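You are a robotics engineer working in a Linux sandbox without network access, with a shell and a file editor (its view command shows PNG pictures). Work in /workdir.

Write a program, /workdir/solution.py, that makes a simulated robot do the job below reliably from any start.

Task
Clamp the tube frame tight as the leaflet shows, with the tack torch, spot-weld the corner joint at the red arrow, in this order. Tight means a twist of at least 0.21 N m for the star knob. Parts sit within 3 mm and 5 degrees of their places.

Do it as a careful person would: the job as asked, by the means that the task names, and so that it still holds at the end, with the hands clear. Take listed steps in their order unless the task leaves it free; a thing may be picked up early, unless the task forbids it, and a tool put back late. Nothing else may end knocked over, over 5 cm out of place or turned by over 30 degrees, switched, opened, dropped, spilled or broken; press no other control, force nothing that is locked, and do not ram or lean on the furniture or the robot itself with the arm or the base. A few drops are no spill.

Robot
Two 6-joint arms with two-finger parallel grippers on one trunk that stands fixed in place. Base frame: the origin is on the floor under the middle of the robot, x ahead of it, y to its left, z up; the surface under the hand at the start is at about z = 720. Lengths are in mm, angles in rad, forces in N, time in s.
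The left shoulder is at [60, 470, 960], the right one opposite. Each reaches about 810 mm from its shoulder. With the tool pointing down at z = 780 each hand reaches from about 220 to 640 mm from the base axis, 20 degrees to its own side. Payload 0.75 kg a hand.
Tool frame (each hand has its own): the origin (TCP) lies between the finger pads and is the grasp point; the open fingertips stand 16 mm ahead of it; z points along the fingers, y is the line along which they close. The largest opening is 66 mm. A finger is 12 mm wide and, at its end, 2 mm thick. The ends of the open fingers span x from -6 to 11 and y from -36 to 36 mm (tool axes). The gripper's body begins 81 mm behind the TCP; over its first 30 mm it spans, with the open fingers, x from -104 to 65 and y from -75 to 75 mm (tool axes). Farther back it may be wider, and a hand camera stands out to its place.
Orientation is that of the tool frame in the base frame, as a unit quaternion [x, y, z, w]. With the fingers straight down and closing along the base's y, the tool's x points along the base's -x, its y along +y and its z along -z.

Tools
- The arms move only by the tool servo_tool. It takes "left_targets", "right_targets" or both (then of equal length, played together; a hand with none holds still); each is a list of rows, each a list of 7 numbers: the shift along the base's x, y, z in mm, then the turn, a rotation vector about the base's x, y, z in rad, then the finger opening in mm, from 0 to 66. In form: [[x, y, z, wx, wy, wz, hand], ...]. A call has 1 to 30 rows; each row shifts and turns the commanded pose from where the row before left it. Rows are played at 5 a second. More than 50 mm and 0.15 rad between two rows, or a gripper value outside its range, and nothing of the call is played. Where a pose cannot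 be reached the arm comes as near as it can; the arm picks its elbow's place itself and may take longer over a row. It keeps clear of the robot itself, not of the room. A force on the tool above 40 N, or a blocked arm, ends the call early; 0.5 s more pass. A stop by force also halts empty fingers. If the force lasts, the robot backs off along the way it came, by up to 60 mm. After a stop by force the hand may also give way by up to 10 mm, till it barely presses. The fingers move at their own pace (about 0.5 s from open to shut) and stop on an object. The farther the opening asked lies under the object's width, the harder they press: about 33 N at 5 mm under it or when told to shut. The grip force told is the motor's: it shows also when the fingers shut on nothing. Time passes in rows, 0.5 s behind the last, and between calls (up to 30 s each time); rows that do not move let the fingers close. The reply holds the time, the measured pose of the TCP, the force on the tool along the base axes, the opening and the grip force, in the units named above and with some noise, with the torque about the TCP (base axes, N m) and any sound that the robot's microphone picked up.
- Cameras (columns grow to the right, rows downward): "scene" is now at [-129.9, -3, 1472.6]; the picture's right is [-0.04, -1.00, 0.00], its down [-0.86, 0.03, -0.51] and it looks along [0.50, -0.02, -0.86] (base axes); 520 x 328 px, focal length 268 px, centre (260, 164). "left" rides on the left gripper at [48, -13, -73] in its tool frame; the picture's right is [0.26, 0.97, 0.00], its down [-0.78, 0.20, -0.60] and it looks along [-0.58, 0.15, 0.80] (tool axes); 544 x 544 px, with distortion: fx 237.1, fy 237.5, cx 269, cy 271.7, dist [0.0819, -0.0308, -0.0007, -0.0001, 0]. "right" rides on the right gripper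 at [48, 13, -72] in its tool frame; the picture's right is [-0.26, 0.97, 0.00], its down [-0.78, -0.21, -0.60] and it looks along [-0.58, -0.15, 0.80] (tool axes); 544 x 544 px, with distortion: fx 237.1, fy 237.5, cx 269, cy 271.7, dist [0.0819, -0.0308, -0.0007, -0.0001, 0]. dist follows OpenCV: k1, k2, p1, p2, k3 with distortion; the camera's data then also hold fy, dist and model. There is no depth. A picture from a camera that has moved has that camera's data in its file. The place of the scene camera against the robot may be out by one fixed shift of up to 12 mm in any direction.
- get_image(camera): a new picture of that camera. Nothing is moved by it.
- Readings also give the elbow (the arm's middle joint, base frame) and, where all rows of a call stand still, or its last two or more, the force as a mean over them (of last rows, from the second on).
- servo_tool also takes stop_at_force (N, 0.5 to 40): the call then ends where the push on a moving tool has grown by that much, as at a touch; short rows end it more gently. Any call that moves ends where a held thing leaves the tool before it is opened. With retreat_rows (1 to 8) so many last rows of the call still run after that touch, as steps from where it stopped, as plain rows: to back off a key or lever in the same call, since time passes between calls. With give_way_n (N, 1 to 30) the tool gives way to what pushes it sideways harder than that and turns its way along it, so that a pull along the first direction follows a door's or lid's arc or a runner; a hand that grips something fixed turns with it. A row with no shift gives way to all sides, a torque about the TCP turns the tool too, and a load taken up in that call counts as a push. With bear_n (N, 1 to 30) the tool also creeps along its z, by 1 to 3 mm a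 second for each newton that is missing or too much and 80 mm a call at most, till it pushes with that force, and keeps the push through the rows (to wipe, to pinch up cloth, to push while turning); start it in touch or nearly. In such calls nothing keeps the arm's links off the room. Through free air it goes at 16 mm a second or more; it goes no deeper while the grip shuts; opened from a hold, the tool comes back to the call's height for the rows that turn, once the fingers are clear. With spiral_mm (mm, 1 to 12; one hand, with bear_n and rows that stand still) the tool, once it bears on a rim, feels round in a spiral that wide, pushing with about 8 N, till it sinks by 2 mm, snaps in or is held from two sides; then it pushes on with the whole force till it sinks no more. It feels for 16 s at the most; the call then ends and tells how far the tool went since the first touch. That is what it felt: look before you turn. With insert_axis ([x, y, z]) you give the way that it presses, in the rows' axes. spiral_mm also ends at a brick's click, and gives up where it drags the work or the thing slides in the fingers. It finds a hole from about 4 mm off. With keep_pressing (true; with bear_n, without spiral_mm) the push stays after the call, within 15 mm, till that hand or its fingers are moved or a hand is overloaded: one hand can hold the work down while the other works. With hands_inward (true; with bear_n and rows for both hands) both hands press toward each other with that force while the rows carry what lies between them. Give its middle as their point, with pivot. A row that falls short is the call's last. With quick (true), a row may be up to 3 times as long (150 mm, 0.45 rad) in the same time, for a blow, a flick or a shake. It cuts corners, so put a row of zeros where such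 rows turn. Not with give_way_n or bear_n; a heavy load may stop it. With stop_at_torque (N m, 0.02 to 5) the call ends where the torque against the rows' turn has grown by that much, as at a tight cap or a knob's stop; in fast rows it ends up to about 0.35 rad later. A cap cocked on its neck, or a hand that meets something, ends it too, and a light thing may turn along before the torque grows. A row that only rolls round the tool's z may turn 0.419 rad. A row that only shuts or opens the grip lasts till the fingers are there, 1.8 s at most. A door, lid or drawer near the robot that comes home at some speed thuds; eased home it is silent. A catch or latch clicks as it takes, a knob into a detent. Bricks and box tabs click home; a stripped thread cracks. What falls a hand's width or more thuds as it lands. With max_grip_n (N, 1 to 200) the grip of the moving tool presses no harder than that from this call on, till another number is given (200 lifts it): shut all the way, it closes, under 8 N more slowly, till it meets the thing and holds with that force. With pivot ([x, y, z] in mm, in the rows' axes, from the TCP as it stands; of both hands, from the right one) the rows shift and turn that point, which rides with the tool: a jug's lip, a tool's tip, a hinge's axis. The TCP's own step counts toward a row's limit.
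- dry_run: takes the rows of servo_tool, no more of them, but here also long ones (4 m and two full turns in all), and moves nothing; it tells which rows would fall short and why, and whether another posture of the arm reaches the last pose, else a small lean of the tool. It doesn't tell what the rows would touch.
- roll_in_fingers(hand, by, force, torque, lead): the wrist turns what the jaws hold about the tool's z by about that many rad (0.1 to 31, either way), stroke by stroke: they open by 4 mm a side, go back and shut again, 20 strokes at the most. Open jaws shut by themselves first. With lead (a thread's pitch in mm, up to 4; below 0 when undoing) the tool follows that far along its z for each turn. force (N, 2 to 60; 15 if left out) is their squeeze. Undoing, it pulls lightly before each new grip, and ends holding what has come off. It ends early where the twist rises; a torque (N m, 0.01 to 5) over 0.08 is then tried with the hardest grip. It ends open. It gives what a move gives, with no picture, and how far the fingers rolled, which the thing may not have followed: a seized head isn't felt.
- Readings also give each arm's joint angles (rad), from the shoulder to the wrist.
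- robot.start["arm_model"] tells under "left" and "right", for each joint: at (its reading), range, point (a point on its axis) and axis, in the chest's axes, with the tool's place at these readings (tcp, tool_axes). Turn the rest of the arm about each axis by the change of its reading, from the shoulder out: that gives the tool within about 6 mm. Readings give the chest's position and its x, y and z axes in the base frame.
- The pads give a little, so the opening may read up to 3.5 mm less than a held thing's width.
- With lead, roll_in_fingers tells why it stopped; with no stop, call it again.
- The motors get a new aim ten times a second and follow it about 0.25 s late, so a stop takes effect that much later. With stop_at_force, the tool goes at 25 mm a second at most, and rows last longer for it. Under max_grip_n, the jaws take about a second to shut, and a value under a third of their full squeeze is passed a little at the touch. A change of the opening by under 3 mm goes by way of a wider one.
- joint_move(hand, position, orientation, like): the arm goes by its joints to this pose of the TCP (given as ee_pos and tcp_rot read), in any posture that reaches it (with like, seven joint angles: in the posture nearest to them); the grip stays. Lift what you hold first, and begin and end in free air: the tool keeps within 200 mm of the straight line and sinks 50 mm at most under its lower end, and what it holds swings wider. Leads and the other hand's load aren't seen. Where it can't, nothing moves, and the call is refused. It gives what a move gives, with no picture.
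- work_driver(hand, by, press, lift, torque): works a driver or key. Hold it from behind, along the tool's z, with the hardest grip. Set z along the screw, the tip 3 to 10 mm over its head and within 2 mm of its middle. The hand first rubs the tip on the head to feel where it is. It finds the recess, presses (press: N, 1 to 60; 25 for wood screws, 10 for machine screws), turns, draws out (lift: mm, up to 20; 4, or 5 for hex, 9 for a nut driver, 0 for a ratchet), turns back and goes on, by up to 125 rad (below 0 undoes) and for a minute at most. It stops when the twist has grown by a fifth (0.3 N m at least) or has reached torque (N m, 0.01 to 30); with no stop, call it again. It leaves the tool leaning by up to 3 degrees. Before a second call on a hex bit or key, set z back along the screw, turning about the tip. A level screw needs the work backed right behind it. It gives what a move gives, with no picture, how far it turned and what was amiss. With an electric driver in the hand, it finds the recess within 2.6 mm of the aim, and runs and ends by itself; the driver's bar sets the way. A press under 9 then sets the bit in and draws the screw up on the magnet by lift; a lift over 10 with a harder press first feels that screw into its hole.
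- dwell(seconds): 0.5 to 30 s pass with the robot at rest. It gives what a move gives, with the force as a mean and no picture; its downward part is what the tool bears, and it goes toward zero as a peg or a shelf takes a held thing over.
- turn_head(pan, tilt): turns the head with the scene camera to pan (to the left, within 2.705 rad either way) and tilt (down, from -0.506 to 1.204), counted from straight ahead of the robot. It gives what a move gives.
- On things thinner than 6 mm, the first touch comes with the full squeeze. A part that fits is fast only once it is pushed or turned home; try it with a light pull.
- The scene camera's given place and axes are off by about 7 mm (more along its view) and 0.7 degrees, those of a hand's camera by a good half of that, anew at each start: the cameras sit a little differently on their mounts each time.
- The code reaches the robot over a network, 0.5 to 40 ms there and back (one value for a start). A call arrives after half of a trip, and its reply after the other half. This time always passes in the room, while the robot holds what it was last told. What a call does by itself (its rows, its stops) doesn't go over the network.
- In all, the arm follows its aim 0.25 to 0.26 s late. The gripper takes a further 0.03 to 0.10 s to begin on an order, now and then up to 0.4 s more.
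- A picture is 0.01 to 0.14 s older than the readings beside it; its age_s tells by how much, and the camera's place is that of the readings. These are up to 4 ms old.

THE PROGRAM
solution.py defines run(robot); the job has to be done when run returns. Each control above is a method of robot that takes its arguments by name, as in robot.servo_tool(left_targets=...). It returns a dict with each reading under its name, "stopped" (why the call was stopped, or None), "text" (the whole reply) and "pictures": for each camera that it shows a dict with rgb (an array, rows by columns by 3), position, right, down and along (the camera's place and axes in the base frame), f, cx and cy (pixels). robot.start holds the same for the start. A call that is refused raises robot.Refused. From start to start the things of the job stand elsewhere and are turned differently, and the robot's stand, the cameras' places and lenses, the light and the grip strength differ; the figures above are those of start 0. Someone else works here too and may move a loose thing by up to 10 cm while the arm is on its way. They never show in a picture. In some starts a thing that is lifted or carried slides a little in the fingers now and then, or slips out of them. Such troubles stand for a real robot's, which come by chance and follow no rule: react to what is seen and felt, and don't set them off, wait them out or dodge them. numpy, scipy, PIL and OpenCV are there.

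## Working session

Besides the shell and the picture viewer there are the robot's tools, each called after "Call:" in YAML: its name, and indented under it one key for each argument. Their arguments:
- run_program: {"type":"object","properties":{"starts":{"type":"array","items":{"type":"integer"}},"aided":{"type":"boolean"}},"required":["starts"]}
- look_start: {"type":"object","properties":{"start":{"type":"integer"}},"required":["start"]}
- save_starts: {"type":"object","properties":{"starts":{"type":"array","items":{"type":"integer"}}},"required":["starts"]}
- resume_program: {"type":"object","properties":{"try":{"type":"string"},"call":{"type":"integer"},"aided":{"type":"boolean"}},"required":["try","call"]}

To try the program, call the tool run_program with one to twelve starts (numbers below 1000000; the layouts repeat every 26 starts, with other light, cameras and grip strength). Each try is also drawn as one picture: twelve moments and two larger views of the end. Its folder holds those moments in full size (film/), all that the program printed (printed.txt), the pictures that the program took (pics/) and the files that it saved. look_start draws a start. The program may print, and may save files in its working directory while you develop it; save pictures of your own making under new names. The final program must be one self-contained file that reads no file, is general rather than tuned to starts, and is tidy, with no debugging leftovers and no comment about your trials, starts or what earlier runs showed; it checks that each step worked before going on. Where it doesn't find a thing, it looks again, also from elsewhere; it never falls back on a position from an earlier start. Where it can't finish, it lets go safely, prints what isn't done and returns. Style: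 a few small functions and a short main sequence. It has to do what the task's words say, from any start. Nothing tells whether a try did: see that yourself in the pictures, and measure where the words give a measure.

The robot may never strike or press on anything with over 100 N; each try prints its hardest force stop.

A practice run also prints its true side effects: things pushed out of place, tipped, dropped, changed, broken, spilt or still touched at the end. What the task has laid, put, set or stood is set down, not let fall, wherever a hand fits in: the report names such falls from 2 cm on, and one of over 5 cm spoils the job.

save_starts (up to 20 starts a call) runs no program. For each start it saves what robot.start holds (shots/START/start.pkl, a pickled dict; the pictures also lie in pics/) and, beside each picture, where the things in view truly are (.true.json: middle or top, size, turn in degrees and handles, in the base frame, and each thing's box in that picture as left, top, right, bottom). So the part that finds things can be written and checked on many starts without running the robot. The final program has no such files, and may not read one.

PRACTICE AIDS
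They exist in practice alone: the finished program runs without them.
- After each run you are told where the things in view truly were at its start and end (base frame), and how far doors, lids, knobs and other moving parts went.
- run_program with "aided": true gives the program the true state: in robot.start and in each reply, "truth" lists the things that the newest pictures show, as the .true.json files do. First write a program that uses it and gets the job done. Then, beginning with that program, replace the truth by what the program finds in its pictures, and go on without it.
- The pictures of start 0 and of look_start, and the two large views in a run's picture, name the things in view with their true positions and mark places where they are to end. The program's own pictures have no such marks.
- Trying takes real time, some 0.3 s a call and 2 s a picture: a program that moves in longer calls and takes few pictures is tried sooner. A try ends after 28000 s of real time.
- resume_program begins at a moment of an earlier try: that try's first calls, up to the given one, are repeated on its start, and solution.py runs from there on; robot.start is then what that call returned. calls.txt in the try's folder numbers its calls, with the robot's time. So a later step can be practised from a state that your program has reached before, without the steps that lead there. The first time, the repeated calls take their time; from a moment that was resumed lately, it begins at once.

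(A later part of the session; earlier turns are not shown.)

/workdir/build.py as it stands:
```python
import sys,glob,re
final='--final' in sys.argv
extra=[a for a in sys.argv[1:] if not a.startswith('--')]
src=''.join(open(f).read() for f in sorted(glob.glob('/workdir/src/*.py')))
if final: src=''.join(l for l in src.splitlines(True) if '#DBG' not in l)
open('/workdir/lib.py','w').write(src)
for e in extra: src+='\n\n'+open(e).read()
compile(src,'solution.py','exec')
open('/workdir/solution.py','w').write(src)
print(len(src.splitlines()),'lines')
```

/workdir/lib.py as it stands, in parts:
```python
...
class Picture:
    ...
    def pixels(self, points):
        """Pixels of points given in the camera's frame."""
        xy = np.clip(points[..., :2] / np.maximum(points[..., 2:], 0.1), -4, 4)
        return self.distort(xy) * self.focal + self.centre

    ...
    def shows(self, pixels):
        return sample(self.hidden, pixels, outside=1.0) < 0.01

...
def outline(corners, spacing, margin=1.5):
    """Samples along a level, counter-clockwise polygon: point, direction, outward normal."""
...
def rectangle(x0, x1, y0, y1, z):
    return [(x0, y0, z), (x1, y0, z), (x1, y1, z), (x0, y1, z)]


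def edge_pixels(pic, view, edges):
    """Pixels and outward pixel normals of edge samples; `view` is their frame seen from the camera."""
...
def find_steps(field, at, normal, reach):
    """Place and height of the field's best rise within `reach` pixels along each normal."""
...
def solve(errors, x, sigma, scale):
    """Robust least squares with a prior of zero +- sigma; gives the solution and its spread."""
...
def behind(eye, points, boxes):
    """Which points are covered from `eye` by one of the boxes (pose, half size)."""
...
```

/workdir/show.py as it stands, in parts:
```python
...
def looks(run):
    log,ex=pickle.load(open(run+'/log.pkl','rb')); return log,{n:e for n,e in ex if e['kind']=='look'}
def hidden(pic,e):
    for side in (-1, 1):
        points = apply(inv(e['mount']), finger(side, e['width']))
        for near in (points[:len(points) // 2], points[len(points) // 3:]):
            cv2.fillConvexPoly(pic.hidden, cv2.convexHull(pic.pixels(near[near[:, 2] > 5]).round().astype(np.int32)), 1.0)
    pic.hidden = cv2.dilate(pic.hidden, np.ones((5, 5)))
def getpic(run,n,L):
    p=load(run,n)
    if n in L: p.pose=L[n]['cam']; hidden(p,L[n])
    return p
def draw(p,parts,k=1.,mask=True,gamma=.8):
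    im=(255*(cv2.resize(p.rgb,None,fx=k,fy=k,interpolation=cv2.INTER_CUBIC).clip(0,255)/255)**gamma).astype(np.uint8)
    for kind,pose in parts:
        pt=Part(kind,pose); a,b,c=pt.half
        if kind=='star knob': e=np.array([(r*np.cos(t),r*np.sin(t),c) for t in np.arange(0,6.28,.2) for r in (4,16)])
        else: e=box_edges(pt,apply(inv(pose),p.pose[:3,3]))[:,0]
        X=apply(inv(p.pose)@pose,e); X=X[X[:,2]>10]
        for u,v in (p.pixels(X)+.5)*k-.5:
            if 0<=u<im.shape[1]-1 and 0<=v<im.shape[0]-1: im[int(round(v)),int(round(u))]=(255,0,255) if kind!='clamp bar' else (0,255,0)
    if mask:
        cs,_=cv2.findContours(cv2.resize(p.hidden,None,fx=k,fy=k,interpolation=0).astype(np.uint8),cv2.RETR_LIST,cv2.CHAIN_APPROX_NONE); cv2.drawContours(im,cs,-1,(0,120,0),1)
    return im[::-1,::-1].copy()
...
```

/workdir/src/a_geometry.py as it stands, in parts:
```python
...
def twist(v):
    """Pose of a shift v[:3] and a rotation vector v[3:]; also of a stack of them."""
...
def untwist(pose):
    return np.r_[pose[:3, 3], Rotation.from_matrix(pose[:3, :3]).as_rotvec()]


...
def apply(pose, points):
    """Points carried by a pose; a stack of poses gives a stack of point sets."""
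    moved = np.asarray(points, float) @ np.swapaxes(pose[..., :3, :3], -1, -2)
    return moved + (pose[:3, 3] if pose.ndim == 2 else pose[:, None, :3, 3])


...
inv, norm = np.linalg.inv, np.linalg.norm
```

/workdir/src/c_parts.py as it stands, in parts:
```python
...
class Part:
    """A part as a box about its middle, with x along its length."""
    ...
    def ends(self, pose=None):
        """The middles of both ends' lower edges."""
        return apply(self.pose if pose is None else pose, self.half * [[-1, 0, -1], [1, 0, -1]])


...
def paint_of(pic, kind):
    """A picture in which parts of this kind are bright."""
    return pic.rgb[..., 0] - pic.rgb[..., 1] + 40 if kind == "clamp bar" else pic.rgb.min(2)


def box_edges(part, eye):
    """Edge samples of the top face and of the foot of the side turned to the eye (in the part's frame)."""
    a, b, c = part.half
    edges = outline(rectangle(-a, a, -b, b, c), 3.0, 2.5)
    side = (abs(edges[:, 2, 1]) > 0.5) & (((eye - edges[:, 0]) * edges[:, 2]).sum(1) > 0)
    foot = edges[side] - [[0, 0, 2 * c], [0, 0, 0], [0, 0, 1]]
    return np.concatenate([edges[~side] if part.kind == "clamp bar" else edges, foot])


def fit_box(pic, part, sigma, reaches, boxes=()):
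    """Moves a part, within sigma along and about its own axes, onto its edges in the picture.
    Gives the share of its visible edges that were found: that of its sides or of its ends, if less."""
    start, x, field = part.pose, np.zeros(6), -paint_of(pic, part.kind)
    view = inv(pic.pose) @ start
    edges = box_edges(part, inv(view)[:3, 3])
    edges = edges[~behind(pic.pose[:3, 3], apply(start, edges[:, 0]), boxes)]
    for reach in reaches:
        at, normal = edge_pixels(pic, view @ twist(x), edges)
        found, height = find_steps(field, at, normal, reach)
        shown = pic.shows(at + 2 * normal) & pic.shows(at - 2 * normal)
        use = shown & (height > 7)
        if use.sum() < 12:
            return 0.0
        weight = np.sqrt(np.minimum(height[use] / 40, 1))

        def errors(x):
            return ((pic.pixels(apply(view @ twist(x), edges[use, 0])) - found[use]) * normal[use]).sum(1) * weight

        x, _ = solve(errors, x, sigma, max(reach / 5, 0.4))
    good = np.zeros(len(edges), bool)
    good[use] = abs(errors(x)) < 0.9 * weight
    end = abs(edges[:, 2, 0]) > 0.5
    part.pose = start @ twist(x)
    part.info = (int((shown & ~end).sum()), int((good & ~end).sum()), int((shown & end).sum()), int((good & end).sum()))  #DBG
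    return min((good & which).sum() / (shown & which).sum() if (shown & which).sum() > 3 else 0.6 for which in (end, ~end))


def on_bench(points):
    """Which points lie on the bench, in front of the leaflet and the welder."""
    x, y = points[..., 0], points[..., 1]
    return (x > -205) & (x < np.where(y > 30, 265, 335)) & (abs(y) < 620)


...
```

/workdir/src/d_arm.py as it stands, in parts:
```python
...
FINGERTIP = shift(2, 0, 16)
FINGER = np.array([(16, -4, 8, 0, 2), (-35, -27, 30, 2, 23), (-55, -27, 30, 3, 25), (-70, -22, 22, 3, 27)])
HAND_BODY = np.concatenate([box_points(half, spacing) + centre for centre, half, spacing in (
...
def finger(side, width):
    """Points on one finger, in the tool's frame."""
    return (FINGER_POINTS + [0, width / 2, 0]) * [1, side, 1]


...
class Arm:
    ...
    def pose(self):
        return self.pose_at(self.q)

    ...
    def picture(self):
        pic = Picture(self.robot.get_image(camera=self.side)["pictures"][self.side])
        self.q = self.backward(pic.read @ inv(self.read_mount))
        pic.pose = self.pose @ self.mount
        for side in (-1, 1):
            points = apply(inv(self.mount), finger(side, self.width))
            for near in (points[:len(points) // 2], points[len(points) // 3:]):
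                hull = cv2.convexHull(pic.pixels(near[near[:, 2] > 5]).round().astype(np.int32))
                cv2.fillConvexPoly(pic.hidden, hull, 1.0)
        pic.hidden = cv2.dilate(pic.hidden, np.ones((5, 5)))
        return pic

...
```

View /workdir/tmp/a.png

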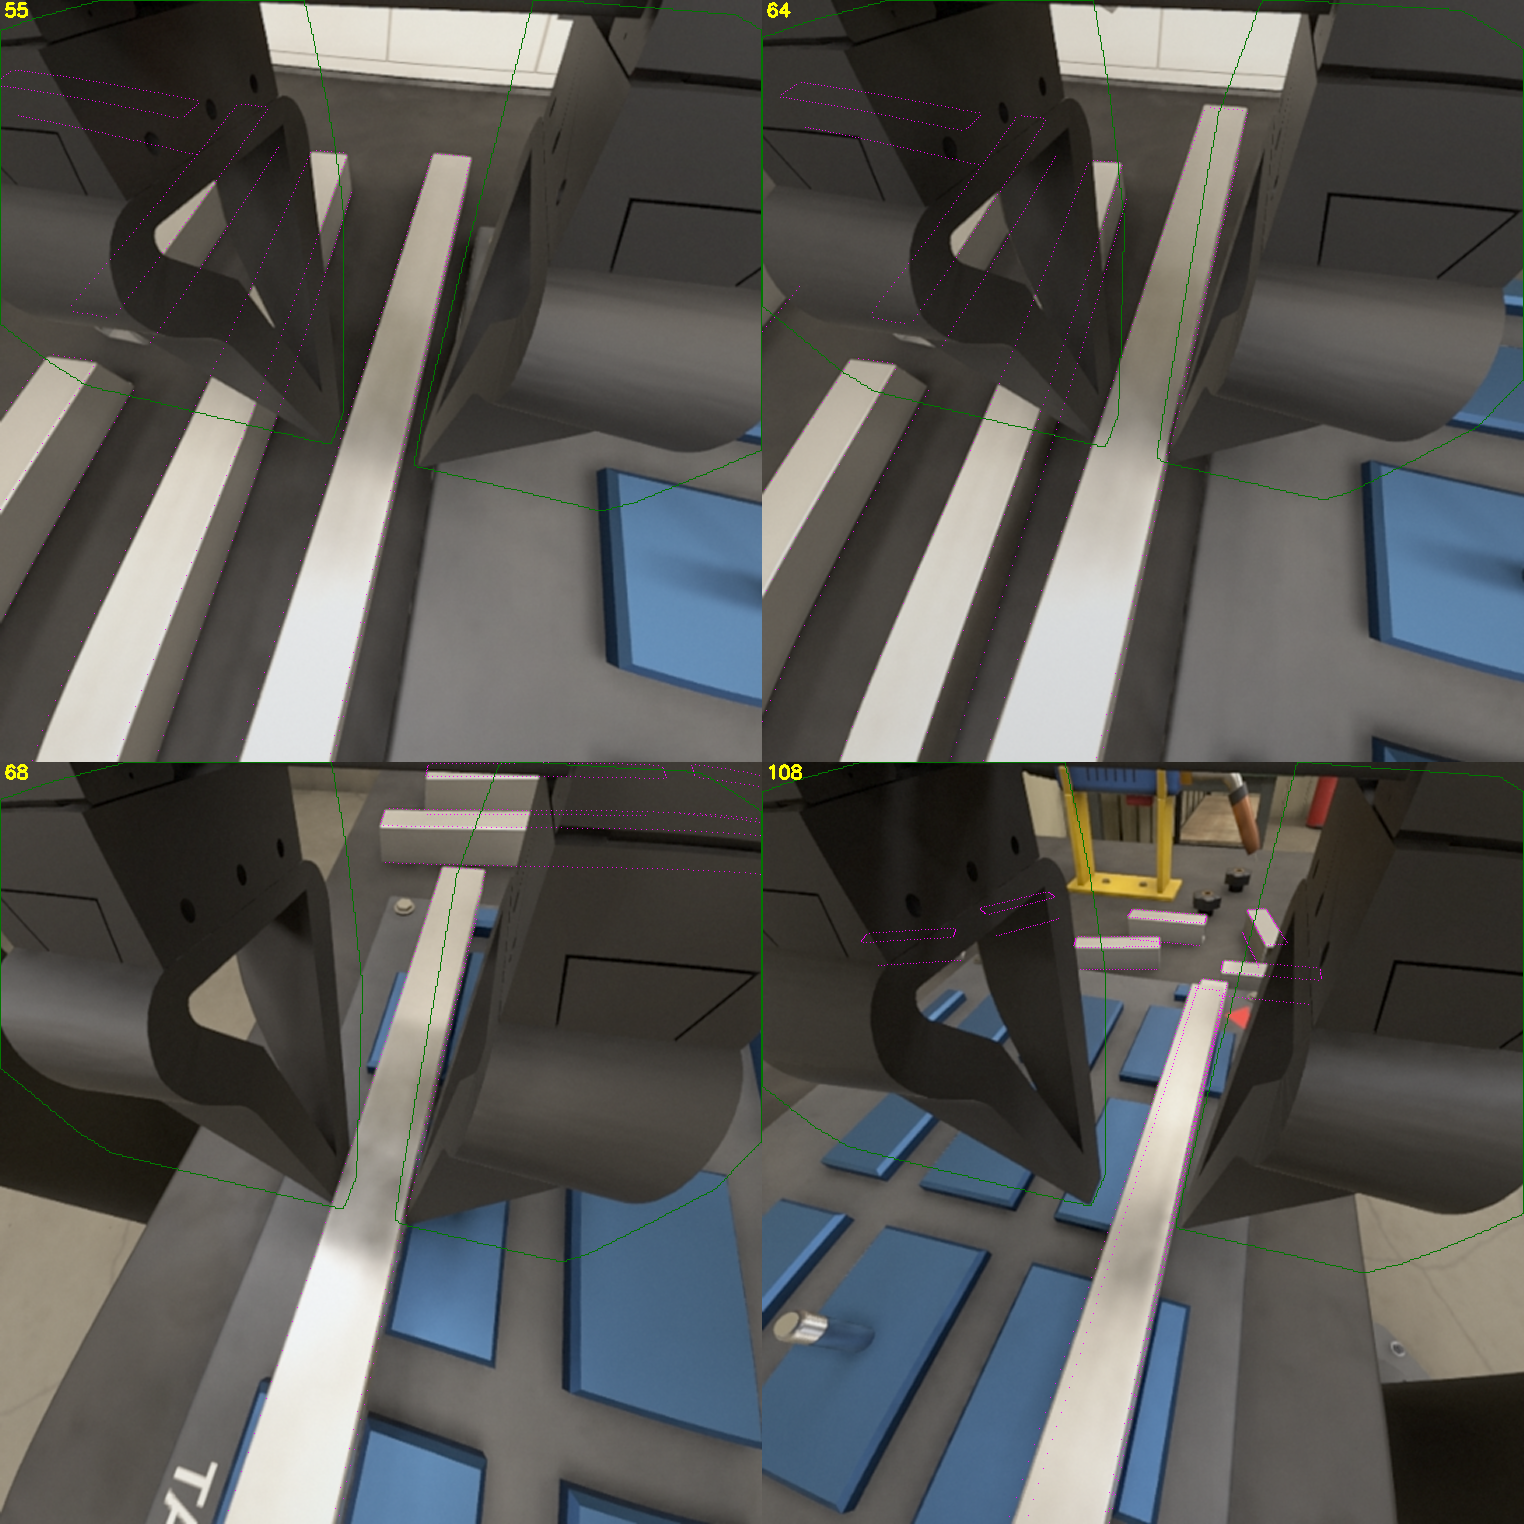

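```bash
cd /workdir && python3 - <<'EOF'
s=open('/workdir/src/c_parts.py').read()
old=s[s.index("def box_edges("):s.index("def on_bench(")]
new='''def box_edges(part, eye):
    """Edge samples of the top face and of the foot of the side turned to the eye (in the part's frame),
    the edge that each belongs to, and for each edge how many pixels it may seem to lie off."""
    a, b, c = part.half
    edges = outline(rectangle(-a, a, -b, b, c), 3.0, 2.5)
    group = np.round(np.arctan2(edges[:, 2, 1], edges[:, 2, 0]) / (np.pi / 2)).astype(int) % 4
    turned = np.array([eye[0] - a, eye[1] - b, -eye[0] - a, -eye[1] - b])
    side = (group % 2 == 1) & (turned[group] > 6)
    foot = edges[side] - [[0, 0, 2 * c], [0, 0, 0], [0, 0, 1]]
    blur = np.r_[np.where(turned > -2, 1.0, 0.2), 1.0]
    return np.concatenate([edges, foot]), np.r_[group, np.full(len(foot), 4)], blur


def fit_box(pic, part, sigma, reaches, boxes=()):
    """Moves a part, within sigma along and about its own axes, onto its edges in the picture.
    Gives the share of its visible edges that were found: that of its sides or of its ends, if less."""
    start, x, field = part.pose, np.zeros(11), -paint_of(pic, part.kind)
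    view = inv(pic.pose) @ start
    edges, group, blur = box_edges(part, inv(view)[:3, 3])
    clear = ~behind(pic.pose[:3, 3], apply(start, edges[:, 0]), boxes)
    blur = blur * min(pic.focal[0] / norm(view[:3, 3]) + 0.2, 1.5)
    for reach in reaches:
        at, normal = edge_pixels(pic, view @ twist(x[:6]), edges)
        found, height = find_steps(field, at, normal, reach)
        shown = clear & pic.shows(at + 2 * normal) & pic.shows(at - 2 * normal)
        use = shown & (height > 7)
        if use.sum() < 12:
            return 0.0
        weight = np.sqrt(np.minimum(height[use] / 40, 1))

        def errors(x):
            off = pic.pixels(apply(view @ twist(x[:6]), edges[use, 0])) - found[use]
            return ((off * normal[use]).sum(1) - x[6:][group[use]]) * weight

        x, _ = solve(errors, x, np.r_[sigma, blur], max(reach / 5, 0.4))
    good = np.zeros(len(edges), bool)
    good[use] = abs(errors(x)) < 0.9 * weight
    end = abs(edges[:, 2, 0]) > 0.5
    part.pose = start @ twist(x[:6])
    part.info = (int((shown & ~end).sum()), int((good & ~end).sum()), int((shown & end).sum()), int((good & end).sum()), x[6:].round(1))  #DBG
    return min((good & which).sum() / (shown & which).sum() if (shown & which).sum() > 3 else 0.6 for which in (end, ~end))


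'''
s=s.replace(old,new)
open('/workdir/src/c_parts.py','w').write(s)
s=open('/workdir/src/d_arm.py').read()
s=s.replace("(-35, -27, 30, 2, 23), (-55, -27, 30, 3, 25), (-70, -22, 22, 3, 27)","(-35, -27, 30, 3, 23), (-55, -27, 30, 5, 25), (-70, -22, 22, 7, 27)")
s=s.replace("finger(side, self.width))\n            for near","finger(side, self.width + 0.7))\n            for near").replace("np.ones((5, 5)))","np.ones((3, 3)))")
open('/workdir/src/d_arm.py','w').write(s)
s=open('/workdir/show.py').read()
s=s.replace("e['width']))","e['width']+.7))").replace("np.ones((5, 5))","np.ones((3, 3))").replace("p.pose[:3,3]))[:,0]","p.pose[:3,3]))[0][:,0]")
open('/workdir/show.py','w').write(s)
EOF
python3 build.py; cat > tmp/t8.py <<'EOF'
import sys; sys.path.insert(0,'/workdir')
from show import *
run='/workdir/runs/011_start0'
log,L=looks(run); T={l[0]:l[3].get('truth') for l in log if l[1]=='get_image'}
J=np.array([465,-60,732])
for ns in ((64,66,68,70,73,75,77,79),(97,100,102,104)):
    e=L[ns[0]]; kind,pose=e['parts'][e['load']]; hold=inv(e['tool'])@pose
    for k,n in enumerate(ns):
        e=L[n]; p=getpic(run,n,L); part=Part(kind,e['tool']@hold); b=part.pose
        sg=[1,1,.3,.002,.003,.01] if k==0 else [3,.03,2,.001,.03,.0007]
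        sc=fit_box(p,part,np.array(sg),(7,3,1.5))
        if k==0: hold=inv(e['tool'])@part.pose
        t=min((t for t in T[n] if t['name']==kind),key=lambda t:norm(np.array(t['centre'])-J-part.pose[:3,3]))
        print(n,round(sc,2),part.info,untwist(inv(b)@part.pose)*[1,1,1,57,57,57],'T',part.pose[:3,3]-(np.array(t['centre'])-J),t['tilt'],np.degrees(np.arccos(part.pose[2,2])).round(1),np.array(t['foot_top_z'])-732,part.ends()[:,2])
EOF
python3 tmp/t8.py | sed 's/array//'
```

```text
1078 lines
64 0.86 (110, 95, 8, 8, ([-0.1,  0. ,  0. ,  0.2,  0. ])) [ 0.66  0.   -0.01 -0.   -0.28  0.15] T [-0.32  0.84 -0.79] 1 0.4 [14. 37.] [15.73 14.69]
66 0.94 (109, 102, 8, 8, ([0. , 0. , 0. , 0.9, 0. ])) [-0.12  0.   -0.99 -0.   -0.41 -0.03] T [-0.27 -0.64 -2.18] 2 1.4 [28. 60.] [35.63 28.01]
68 0.95 (109, 104, 8, 8, ([0. , 0. , 0. , 0.9, 0. ])) [-0.09  0.   -0.93 -0.   -0.4  -0.03] T [ 0.33 -0.39 -1.87] 3 2.2 [13. 49.] [25.41 12.87]
70 0.97 (111, 108, 8, 8, ([-0. ,  0.1,  0. ,  0.4,  0. ])) [ 2.2   0.   -0.75 -0.   -0.69 -0.04] T [-0.24  1.97 -2.01] 1 0.6 [ 0. 24.] [ 1.4  -1.43]
73 0.86 (111, 96, 8, 8, ([-0. ,  0.2,  0. ,  0.4,  0. ])) [ 2.73  0.   -0.71 -0.   -0.3  -0.04] T [-0.08  1.75 -1.68] 3 2.7 [12. 47.] [24.94  9.73]
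75 0.93 (111, 103, 8, 8, ([-0. ,  0.2,  0. ,  0.7,  0. ])) [ 2.53  0.   -0.73 -0.   -0.31 -0.04] T [-0.33  2.03 -1.56] 3 2.7 [17. 52.] [29.98 14.92]
77 0.92 (112, 103, 8, 8, ([-0. ,  0.2,  0. ,  0.6,  0. ])) [ 2.44  0.   -0.72 -0.   -0.3  -0.04] T [-0.38  2.13 -1.68] 3 2.6 [15. 49.] [27.51 13.15]
79 1.0 (110, 110, 8, 8, ([-0. ,  0.1,  0. ,  0.7,  0. ])) [ 1.22  0.   -0.85 -0.   -1.18 -0.04] T [ 0.32  0.31 -1.57] 1 0.6 [ 0. 24.] [ 1.4  -0.55]
97 0.97 (90, 87, 8, 8, ([-0.1,  0.1,  0. ,  1.6,  0. ])) [ 0.67 -0.45  0.03 -0.   -0.2   0.42] T [-3.12 -0.44 -0.39] 1 1.3 [ 7. 32.] [11.91  7.3 ]
100 0.88 (89, 87, 8, 7, ([-0. ,  0.2,  0. ,  1.6,  0. ])) [ 2.46  0.    0.03 -0.    0.35 -0.02] T [-0.5  -0.39 -0.36] 1 1.2 [26. 51.] [31.9  25.38]
102 0.96 (89, 85, 8, 8, ([-0. ,  0.2,  0. , -1.6,  0. ])) [ 2.49 -0.   -0.01  0.    0.35 -0.01] T [-0.28  0.14  0.31] 2 1.7 [22. 51.] [31.15 21.48]
104 1.0 (89, 89, 8, 8, ([-0. ,  0.2,  0. , -1.5,  0. ])) [ 2.58 -0.01  0.03  0.    0.38 -0.  ] T [ 0.07 -0.14  0.03] 2 1.8 [22. 50.] [30.97 21.1 ]
```

```bash
cd /workdir && ls -la . src exp tmp | head -120 && wc -l src/*.py && cat src/a_geometry.py src/b_vision.py
```

```text
.:
total 180
drwxr-xr-x 10 agent agent  4096 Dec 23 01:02 .
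drwxr-xr-x 22 root  root   4096 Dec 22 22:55 ..
drwxr-xr-x  2 agent agent  4096 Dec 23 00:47 __pycache__
-rw-r--r--  1 agent agent   452 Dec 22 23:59 build.py
-rw-r--r--  1 agent agent  3438 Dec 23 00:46 dbg.py
drwxr-xr-x  2 agent agent  4096 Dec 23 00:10 exp
-rw-r--r--  1 agent agent  5130 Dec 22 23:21 jigfit.py
-rw-r--r--  1 agent agent  1515 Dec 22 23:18 kin.py
-rw-r--r--  1 agent agent  2114 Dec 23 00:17 ld.py
-rw-r--r--  1 agent agent 49983 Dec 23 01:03 lib.py
-rw-r--r--  1 agent agent   805 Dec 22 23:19 mont.py
drwxr-xr-x  2 agent agent  4096 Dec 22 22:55 pics
drwxr-xr-x 12 agent agent  4096 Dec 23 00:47 runs
drwxr-xr-x 28 agent agent  4096 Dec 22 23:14 shots
-rw-r--r--  1 agent agent  2268 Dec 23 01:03 show.py
-rw-r--r--  1 agent agent 49983 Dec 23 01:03 solution.py
drwxr-xr-x  2 agent agent  4096 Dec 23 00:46 src
drwxr-xr-x  3 agent agent  4096 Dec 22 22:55 start0
drwxr-xr-x  2 agent agent  4096 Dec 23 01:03 tmp
-rw-r--r--  1 agent agent  2024 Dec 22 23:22 vis.py

exp:
total 24
drwxr-xr-x  2 agent agent 4096 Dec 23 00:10 .
drwxr-xr-x 10 agent agent 4096 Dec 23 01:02 ..
-rw-r--r--  1 agent agent 3622 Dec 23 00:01 e1.py
-rw-r--r--  1 agent agent 1095 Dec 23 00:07 e2.py
-rw-r--r--  1 agent agent 2039 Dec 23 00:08 e3.py
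-rw-r--r--  1 agent agent 3174 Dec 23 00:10 e4.py

src:
total 72
drwxr-xr-x  2 agent agent  4096 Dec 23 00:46 .
drwxr-xr-x 10 agent agent  4096 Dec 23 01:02 ..
-rw-r--r--  1 agent agent  2601 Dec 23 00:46 a_geometry.py
-rw-r--r--  1 agent agent 10282 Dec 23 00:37 b_vision.py
-rw-r--r--  1 agent agent  6081 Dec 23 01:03 c_parts.py
-rw-r--r--  1 agent agent 10960 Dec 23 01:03 d_arm.py
-rw-r--r--  1 agent agent  6845 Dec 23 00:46 e_plan.py
-rw-r--r--  1 agent agent 10822 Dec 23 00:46 f_cell.py
-rw-r--r--  1 agent agent  1639 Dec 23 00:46 g_fit.py
-rw-r--r--  1 agent agent   753 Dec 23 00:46 z_main.py

tmp:
total 522624
drwxr-xr-x  2 agent agent      4096 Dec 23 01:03 .
drwxr-xr-x 10 agent agent      4096 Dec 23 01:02 ..
-rw-r--r--  1 agent agent   2407603 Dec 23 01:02 a.png
-rw-r--r--  1 agent agent   2105180 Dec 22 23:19 c.png
-rw-r--r--  1 agent agent       898 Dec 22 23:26 cal1.py
-rw-r--r--  1 agent agent      2052 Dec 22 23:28 cal2.py
-rw-r--r--  1 agent agent      1818 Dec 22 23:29 cal3.py
-rw-r--r--  1 agent agent       771 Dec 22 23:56 fing.py
-rw-r--r--  1 agent agent       621 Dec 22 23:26 fr.py
-rw-r--r--  1 agent agent      1665 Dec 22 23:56 fr2.py
-rw-r--r--  1 agent agent       493 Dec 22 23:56 fr3.py
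-rw-r--r--  1 agent agent  22198464 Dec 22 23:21 jigviews.pkl
-rw-r--r--  1 agent agent      4575 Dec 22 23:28 o0.txt
-rw-r--r--  1 agent agent      4486 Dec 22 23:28 o26.txt
-rw-r--r--  1 agent agent       938 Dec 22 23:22 ov.py
-rw-r--r--  1 agent agent      2010 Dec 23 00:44 p1.txt
-rw-r--r--  1 agent agent      1644 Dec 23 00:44 p2.txt
-rw-r--r--  1 agent agent      1029 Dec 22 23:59 t1.py
-rw-r--r--  1 agent agent       568 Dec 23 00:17 t2.py
-rw-r--r--  1 agent agent       963 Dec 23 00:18 t3.py
-rw-r--r--  1 agent agent      1476 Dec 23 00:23 t4.py
-rw-r--r--  1 agent agent       980 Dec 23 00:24 t5.py
-rw-r--r--  1 agent agent       979 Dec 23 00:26 t6.py
-rw-r--r--  1 agent agent      1864 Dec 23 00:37 t7.py
-rw-r--r--  1 agent agent       948 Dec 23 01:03 t8.py
-rw-r--r--  1 agent agent 254196592 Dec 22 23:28 views_006_start0.pkl
-rw-r--r--  1 agent agent 254146220 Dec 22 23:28 views_006_start26.pkl
  100 src/a_geometry.py
  212 src/b_vision.py
  128 src/c_parts.py
  223 src/d_arm.py
  133 src/e_plan.py
  217 src/f_cell.py
   41 src/g_fit.py
   24 src/z_main.py
 1078 total
"""Builds the tube frame in its jig, clamps it and tacks the marked corner.

Lengths are in mm. The world frame is the jig's: its origin is the middle of the
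plate's top, x points away from the robot, y to the left and z up. Each arm is
calibrated against the jig's blue blocks through its own hand camera.
"""
import itertools

import cv2
import numpy as np
from scipy.optimize import least_squares
from scipy.spatial.transform import Rotation

BENCH_HEIGHT, TABLE = 720.0, -12.0
DEG = np.pi / 180
DOWN = np.diag([-1.0, 1.0, -1.0, 1.0])


def log(*a):  #DBG
    print(CELL.robot.stamp() if CELL else "", *a, file=LOG, flush=True)  #DBG
CELL, LOG = None, None  #DBG
np.set_printoptions(precision=2, suppress=True, linewidth=200)  #DBG
class Failed(Exception):
    """A step that could not be done."""


    """Something is not as expected: look, and try the step again."""


# ---------------------------------------------------------------- poses

def shift(x=0.0, y=0.0, z=0.0):
    pose = np.eye(4)
    pose[:3, 3] = x, y, z
    return pose


def twist(v):
    """Pose of a shift v[:3] and a rotation vector v[3:]; also of a stack of them."""
    v = np.array(v, float)
    pose = np.zeros(v.shape[:-1] + (4, 4))
    pose[..., :3, :3] = Rotation.from_rotvec(v[..., 3:]).as_matrix()
    pose[..., :3, 3] = v[..., :3]
    pose[..., 3, 3] = 1
    return pose


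def untwist(pose):
    return np.r_[pose[:3, 3], Rotation.from_matrix(pose[:3, :3]).as_rotvec()]


def turn(axis, angle):
    pose, i, j = np.eye(4), (axis + 1) % 3, (axis + 2) % 3
    pose[i, i] = pose[j, j] = np.cos(angle)
    pose[j, i], pose[i, j] = np.sin(angle), -np.sin(angle)
    return pose


def rx(angle):
    return turn(0, angle)


def ry(angle):
    return turn(1, angle)


def rz(angle):
    return turn(2, angle)


def flat(x, y, z, yaw=0.0):
    return shift(x, y, z) @ rz(yaw)


def frame(origin, *axes):
    pose = shift(*origin)
    pose[:3, :3] = Rotation.from_matrix(np.array(axes).T).as_matrix()
    return pose


def apply(pose, points):
    """Points carried by a pose; a stack of poses gives a stack of point sets."""
    moved = np.asarray(points, float) @ np.swapaxes(pose[..., :3, :3], -1, -2)
    return moved + (pose[:3, 3] if pose.ndim == 2 else pose[:, None, :3, 3])


def yaw_of(pose):
    return np.arctan2(pose[1, 0], pose[0, 0])


def wrap(angle, period=2 * np.pi):
    return (angle + period / 2) % period - period / 2


def grid(*axes):
    return np.stack(np.meshgrid(*axes, indexing="ij"), -1).reshape(-1, len(axes)).astype(float)


inv, norm = np.linalg.inv, np.linalg.norm


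# ---------------------------------------------------------------- pictures

class Picture:
    """A picture with its lens. `read` is the camera's pose as the robot reads it,
    `pose` the best estimate of it in the world, `hidden` what the fingers cover."""

    def __init__(self, data):
        self.rgb = data["rgb"].astype(np.float32)
        self.grey = self.rgb.mean(2)
        self.read = frame(*(data[key] for key in ("position", "right", "down", "along")))
        self.focal = np.array([data["f"], data.get("fy", data["f"])])
        self.centre = np.array([data["cx"], data["cy"]])
        self.lens = data.get("dist", np.zeros(5))
        self.pose = self.read
        self.hidden = np.zeros(self.grey.shape, np.float32)

    def distort(self, xy):
        k1, k2, p1, p2, k3 = self.lens
        x, y = xy[..., 0], xy[..., 1]
        r2 = np.minimum(x * x + y * y, 3.0)
        gain = 1 + r2 * (k1 + r2 * (k2 + r2 * k3))
        return np.stack([x * gain + 2 * p1 * x * y + p2 * (r2 + 2 * x * x),
                         y * gain + p1 * (r2 + 2 * y * y) + 2 * p2 * x * y], -1)

    def pixels(self, points):
        """Pixels of points given in the camera's frame."""
        xy = np.clip(points[..., :2] / np.maximum(points[..., 2:], 0.1), -4, 4)
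        return self.distort(xy) * self.focal + self.centre

    def project(self, points):
        return self.pixels(apply(inv(self.pose), points))

    def rays(self, pixels):
        """World directions in which pixels look."""
        xy = seen = (np.asarray(pixels, float) - self.centre) / self.focal
        for _ in range(10):
            xy = xy + seen - self.distort(xy)
        rays = np.concatenate([xy, np.ones_like(xy[..., :1])], -1) @ self.pose[:3, :3].T
        return rays / norm(rays, axis=-1, keepdims=True)

    def on_plane(self, pixels, z):
        rays = self.rays(pixels)
        return self.pose[:3, 3] + rays * (z - self.pose[2, 3]) / np.minimum(rays[..., 2:], -1e-3)

    def shows(self, pixels):
        return sample(self.hidden, pixels, outside=1.0) < 0.01

    def blueness(self):
        red, _, blue = cv2.split(cv2.GaussianBlur(self.rgb, (0, 0), 0.6))
        return (blue - red) / (blue + red + 12)


def sample(image, pixels, outside=0.0):
    """Values of an image at any array of pixels."""
    at = np.asarray(pixels, np.float32).reshape(-1, 2)
    padded = np.resize(at, (len(at) // 1000 + 1, 1000, 2)) if len(at) else np.zeros((1, 1, 2), np.float32)
    values = cv2.remap(image, padded, None, cv2.INTER_LINEAR, borderValue=(outside,) * 3)
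    return values.reshape(-1, *image.shape[2:])[:len(at)].reshape(np.shape(pixels)[:-1] + image.shape[2:])


def blobs(mask, least):
    """Pixel coordinates of each connected patch of at least that many pixels."""
    count, labels, stats, _ = cv2.connectedComponentsWithStats(mask.astype(np.uint8), connectivity=4)
    return [np.argwhere(labels == i)[:, ::-1] for i in range(1, count) if stats[i, cv2.CC_STAT_AREA] >= least]


def outline(corners, spacing, margin=1.5):
    """Samples along a level, counter-clockwise polygon: point, direction, outward normal."""
    corners, rows = np.array(corners, float), []
    for a, b in zip(corners, np.roll(corners, -1, 0)):
        length = norm(b - a)
        along = (b - a) / length
        for s in np.linspace(margin, length - margin, max(int(length / spacing) + 1, 8 if length > 18 else 3)):
            rows.append([a + s * along, along, np.cross(along, [0, 0, 1])])
    return np.array(rows)


def rectangle(x0, x1, y0, y1, z):
    return [(x0, y0, z), (x1, y0, z), (x1, y1, z), (x0, y1, z)]


def edge_pixels(pic, view, edges):
    """Pixels and outward pixel normals of edge samples; `view` is their frame seen from the camera."""
    at = pic.pixels(apply(view, edges[:, 0]))
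    along = pic.pixels(apply(view, edges[:, 0] + 0.1 * edges[:, 1])) - at
    out = pic.pixels(apply(view, edges[:, 0] + 0.1 * edges[:, 2])) - at
    normal = along[..., ::-1] * [1, -1] / (norm(along, axis=-1, keepdims=True) + 1e-9)
    return at, normal * np.sign((normal * out).sum(-1, keepdims=True))


def find_steps(field, at, normal, reach):
    """Place and height of the field's best rise within `reach` pixels along each normal."""
    offsets = np.arange(-reach - 1, reach + 1.01, 0.25)
    profile = sample(field, at[:, None] + offsets[:, None] * normal[:, None])
    rise, offsets = profile[:, 6:] - profile[:, :-6], offsets[3:-3]
    best = np.argmax((rise * (1 - 0.4 * (offsets / reach) ** 2))[:, 1:-1], 1) + 1
    near = abs(np.arange(len(offsets)) - best[:, None]) <= 6
    height = (rise * near).max(1)
    weight = np.maximum(rise - 0.6 * height[:, None], 0) * near + 1e-9 * near
    return at + ((weight * offsets).sum(1) / weight.sum(1))[:, None] * normal, height


def solve(errors, x, sigma, scale):
    """Robust least squares with a prior of zero +- sigma; gives the solution and its spread."""
    for _ in range(5):
        error = errors(x)
        slope = np.stack([(errors(x + 0.001 * step) - error) / 0.001 for step in np.diag(sigma)], 1)
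        weighted = slope.T / (scale ** 2 + error ** 2) / 4
        spread = inv(weighted @ slope + np.eye(len(x)))
        x = x - sigma * (spread @ (weighted @ error + x / sigma))
    return x, spread * np.outer(sigma, sigma)


def behind(eye, points, boxes):
    """Which points are covered from `eye` by one of the boxes (pose, half size)."""
    covered = np.zeros(len(points), bool)
    for pose, half in boxes:
        start = apply(inv(pose), eye)
        ray = apply(inv(pose), points) - start + 1e-9
        a, b = (-half - start) / ray, (half - start) / ray
        enter, leave = np.minimum(a, b).max(1), np.maximum(a, b).min(1)
        covered |= (enter < leave) & (leave > 0) & (enter < 1 - 2.5 / norm(ray, axis=1))
    return covered


# ---------------------------------------------------------------- the jig

BLOCK_TOP, BLOCK_WALL, CHAMFER = 7.8, 5.5, 2.3
BLOCKS = [(x0, x1, y - 39.65, y + 39.65)
          for x0, x1 in ((-79.65, -45.35), (-24.65, 24.65), (45.35, 79.65)) for y in (-100, 0, 100)]
BLOCKS += [(*sorted((sx * x0, sx * x1)), *sorted((sy * y0, sy * y1))) for sx in (-1, 1) for sy in (-1, 1)
           for x0, x1, y0, y1 in ((100.35, 113.45, 60.4, 119.6), (60.3, 99.6, 160.35, 173.5))]
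BLOCK_CENTRES = np.array([((x0 + x1) / 2, (y0 + y1) / 2, BLOCK_WALL) for x0, x1, y0, y1 in BLOCKS])
BLOCK_AREAS = np.array([(x1 - x0 + 3) * (y1 - y0 + 3) for x0, x1, y0, y1 in BLOCKS])


def block_edges():
    """Samples on the blocks' level edges: point, direction, and the normals of both faces."""
    up, rows = np.array([0, 0, 1.0]), []
    for x0, x1, y0, y1 in BLOCKS:
        for z, inset, faces in ((0, 0, (-9, 0)), (BLOCK_WALL, 0, (0, 1)), (BLOCK_TOP, CHAMFER, (1, 9))):
            for point, along, out in outline(rectangle(x0 + inset, x1 - inset, y0 + inset, y1 - inset, z), 5, 2.5):
                a, b = (np.sign(k) * up if abs(k) > 1 else out + k * up for k in faces)
                rows.append([point, along, a + b, a, b])
    return np.array(rows)


BLOCK_EDGES = block_edges()


def match_blocks(pic, sigma):
    """Moves the picture's pose so that its blue patches fall on the blocks, if enough of them do."""
    patches = [p for p in blobs(pic.blueness() > 0.12, 12) if pic.shows(p + [[[3, 3]], [[-3, -3]]]).all()]
    shapes = [cv2.minAreaRect(pic.on_plane(p, BLOCK_WALL)[:, :2].astype(np.float32)) for p in patches]
    if len(shapes) < 6:
        return False
    centres, areas = np.array([(*s[0], BLOCK_WALL) for s in shapes]), np.array([np.prod(s[1]) + 1 for s in shapes])
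    alike = abs(np.log(areas[:, None] / BLOCK_AREAS)) < 0.75
    pixels = pic.project(centres)

    def pairs(points, limit):
        gaps = np.where(alike, norm(points[:, None] - BLOCK_CENTRES, axis=2), 1e3)
        return gaps.argmin(1), np.maximum(1 - (gaps.min(1) / limit) ** 2, 0)

    guesses = [shift(*BLOCK_CENTRES[j]) @ rz(yaw) @ shift(*-centres[i])
               for i, j in np.argwhere(alike) for yaw in np.arange(-24, 25, 4) * DEG]
    if not guesses:
        return False
    pic.pose = max(guesses, key=lambda guess: pairs(apply(guess, centres), 24)[1].sum()) @ pic.pose
    for limit in (24, 15, 10):
        block, good = pairs(pic.on_plane(pixels, BLOCK_WALL), limit)
        if (good > 0).sum() < 6:
            return False
        points, targets, start = BLOCK_CENTRES[block[good > 0]], pixels[good > 0], pic.pose
        x, _ = solve(lambda x: (pic.pixels(apply(inv(start @ twist(x)), points)) - targets).ravel(),
                     np.zeros(6), sigma, 1.0)
        pic.pose = start @ twist(x)
    return True


def track_jig(pic, sigma, boxes=(), reaches=(8, 4, 2)):
    """Refines the picture's pose on the blocks' outlines. Gives its spread, or None if they don't fit."""
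    start, x, blue = pic.pose, np.zeros(6), pic.blueness()
    if (blue > 0.15).sum() < 100:
        return None
    field = pic.rgb[..., 0] - pic.rgb[..., 2] * np.median((pic.rgb[..., 0] / (pic.rgb[..., 2] + 1))[blue > 0.15])
    eye = start[:3, 3]
    facing = np.einsum("nfk,nk->nf", BLOCK_EDGES[:, 3:], eye - BLOCK_EDGES[:, 0]) > 0
    edges = BLOCK_EDGES[facing[:, 0] != facing[:, 1]]
    blocks = [(shift(*c[:2], 0), np.array([(x1 - x0) / 2 - 1, (y1 - y0) / 2 - 1, BLOCK_WALL + 1]))
              for c, (x0, x1, y0, y1) in zip(BLOCK_CENTRES, BLOCKS)]
    edges = edges[~behind(eye, edges[:, 0], [*((pose, half + 1) for pose, half in boxes), *blocks])]
    for reach in reaches:
        at, normal = edge_pixels(pic, inv(start @ twist(x)), edges)
        found, height = find_steps(field, at, normal, reach)
        shown = pic.shows(at + 3 * normal) & pic.shows(at - 3 * normal)
        use = shown & (height > 5) & (sample(blue, found - 2 * normal) > 0.1) & (sample(blue, found + 2 * normal) < 0.06)
        if use.sum() < 30:
            return None

        def errors(x):
            return ((pic.pixels(apply(inv(start @ twist(x)), edges[use, 0])) - found[use]) * normal[use]).sum(1)

        x, spread = solve(errors, x, sigma, reach / 6)
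    share = (abs(errors(x)) < 0.7).sum() / shown.sum()
    pic.info = (int(shown.sum()), int(use.sum()), round(share, 2), round(float(np.median(abs(errors(x)))), 2))  #DBG
    if share < 0.35:
        return None
    pic.pose = start @ twist(x)
    return spread
```

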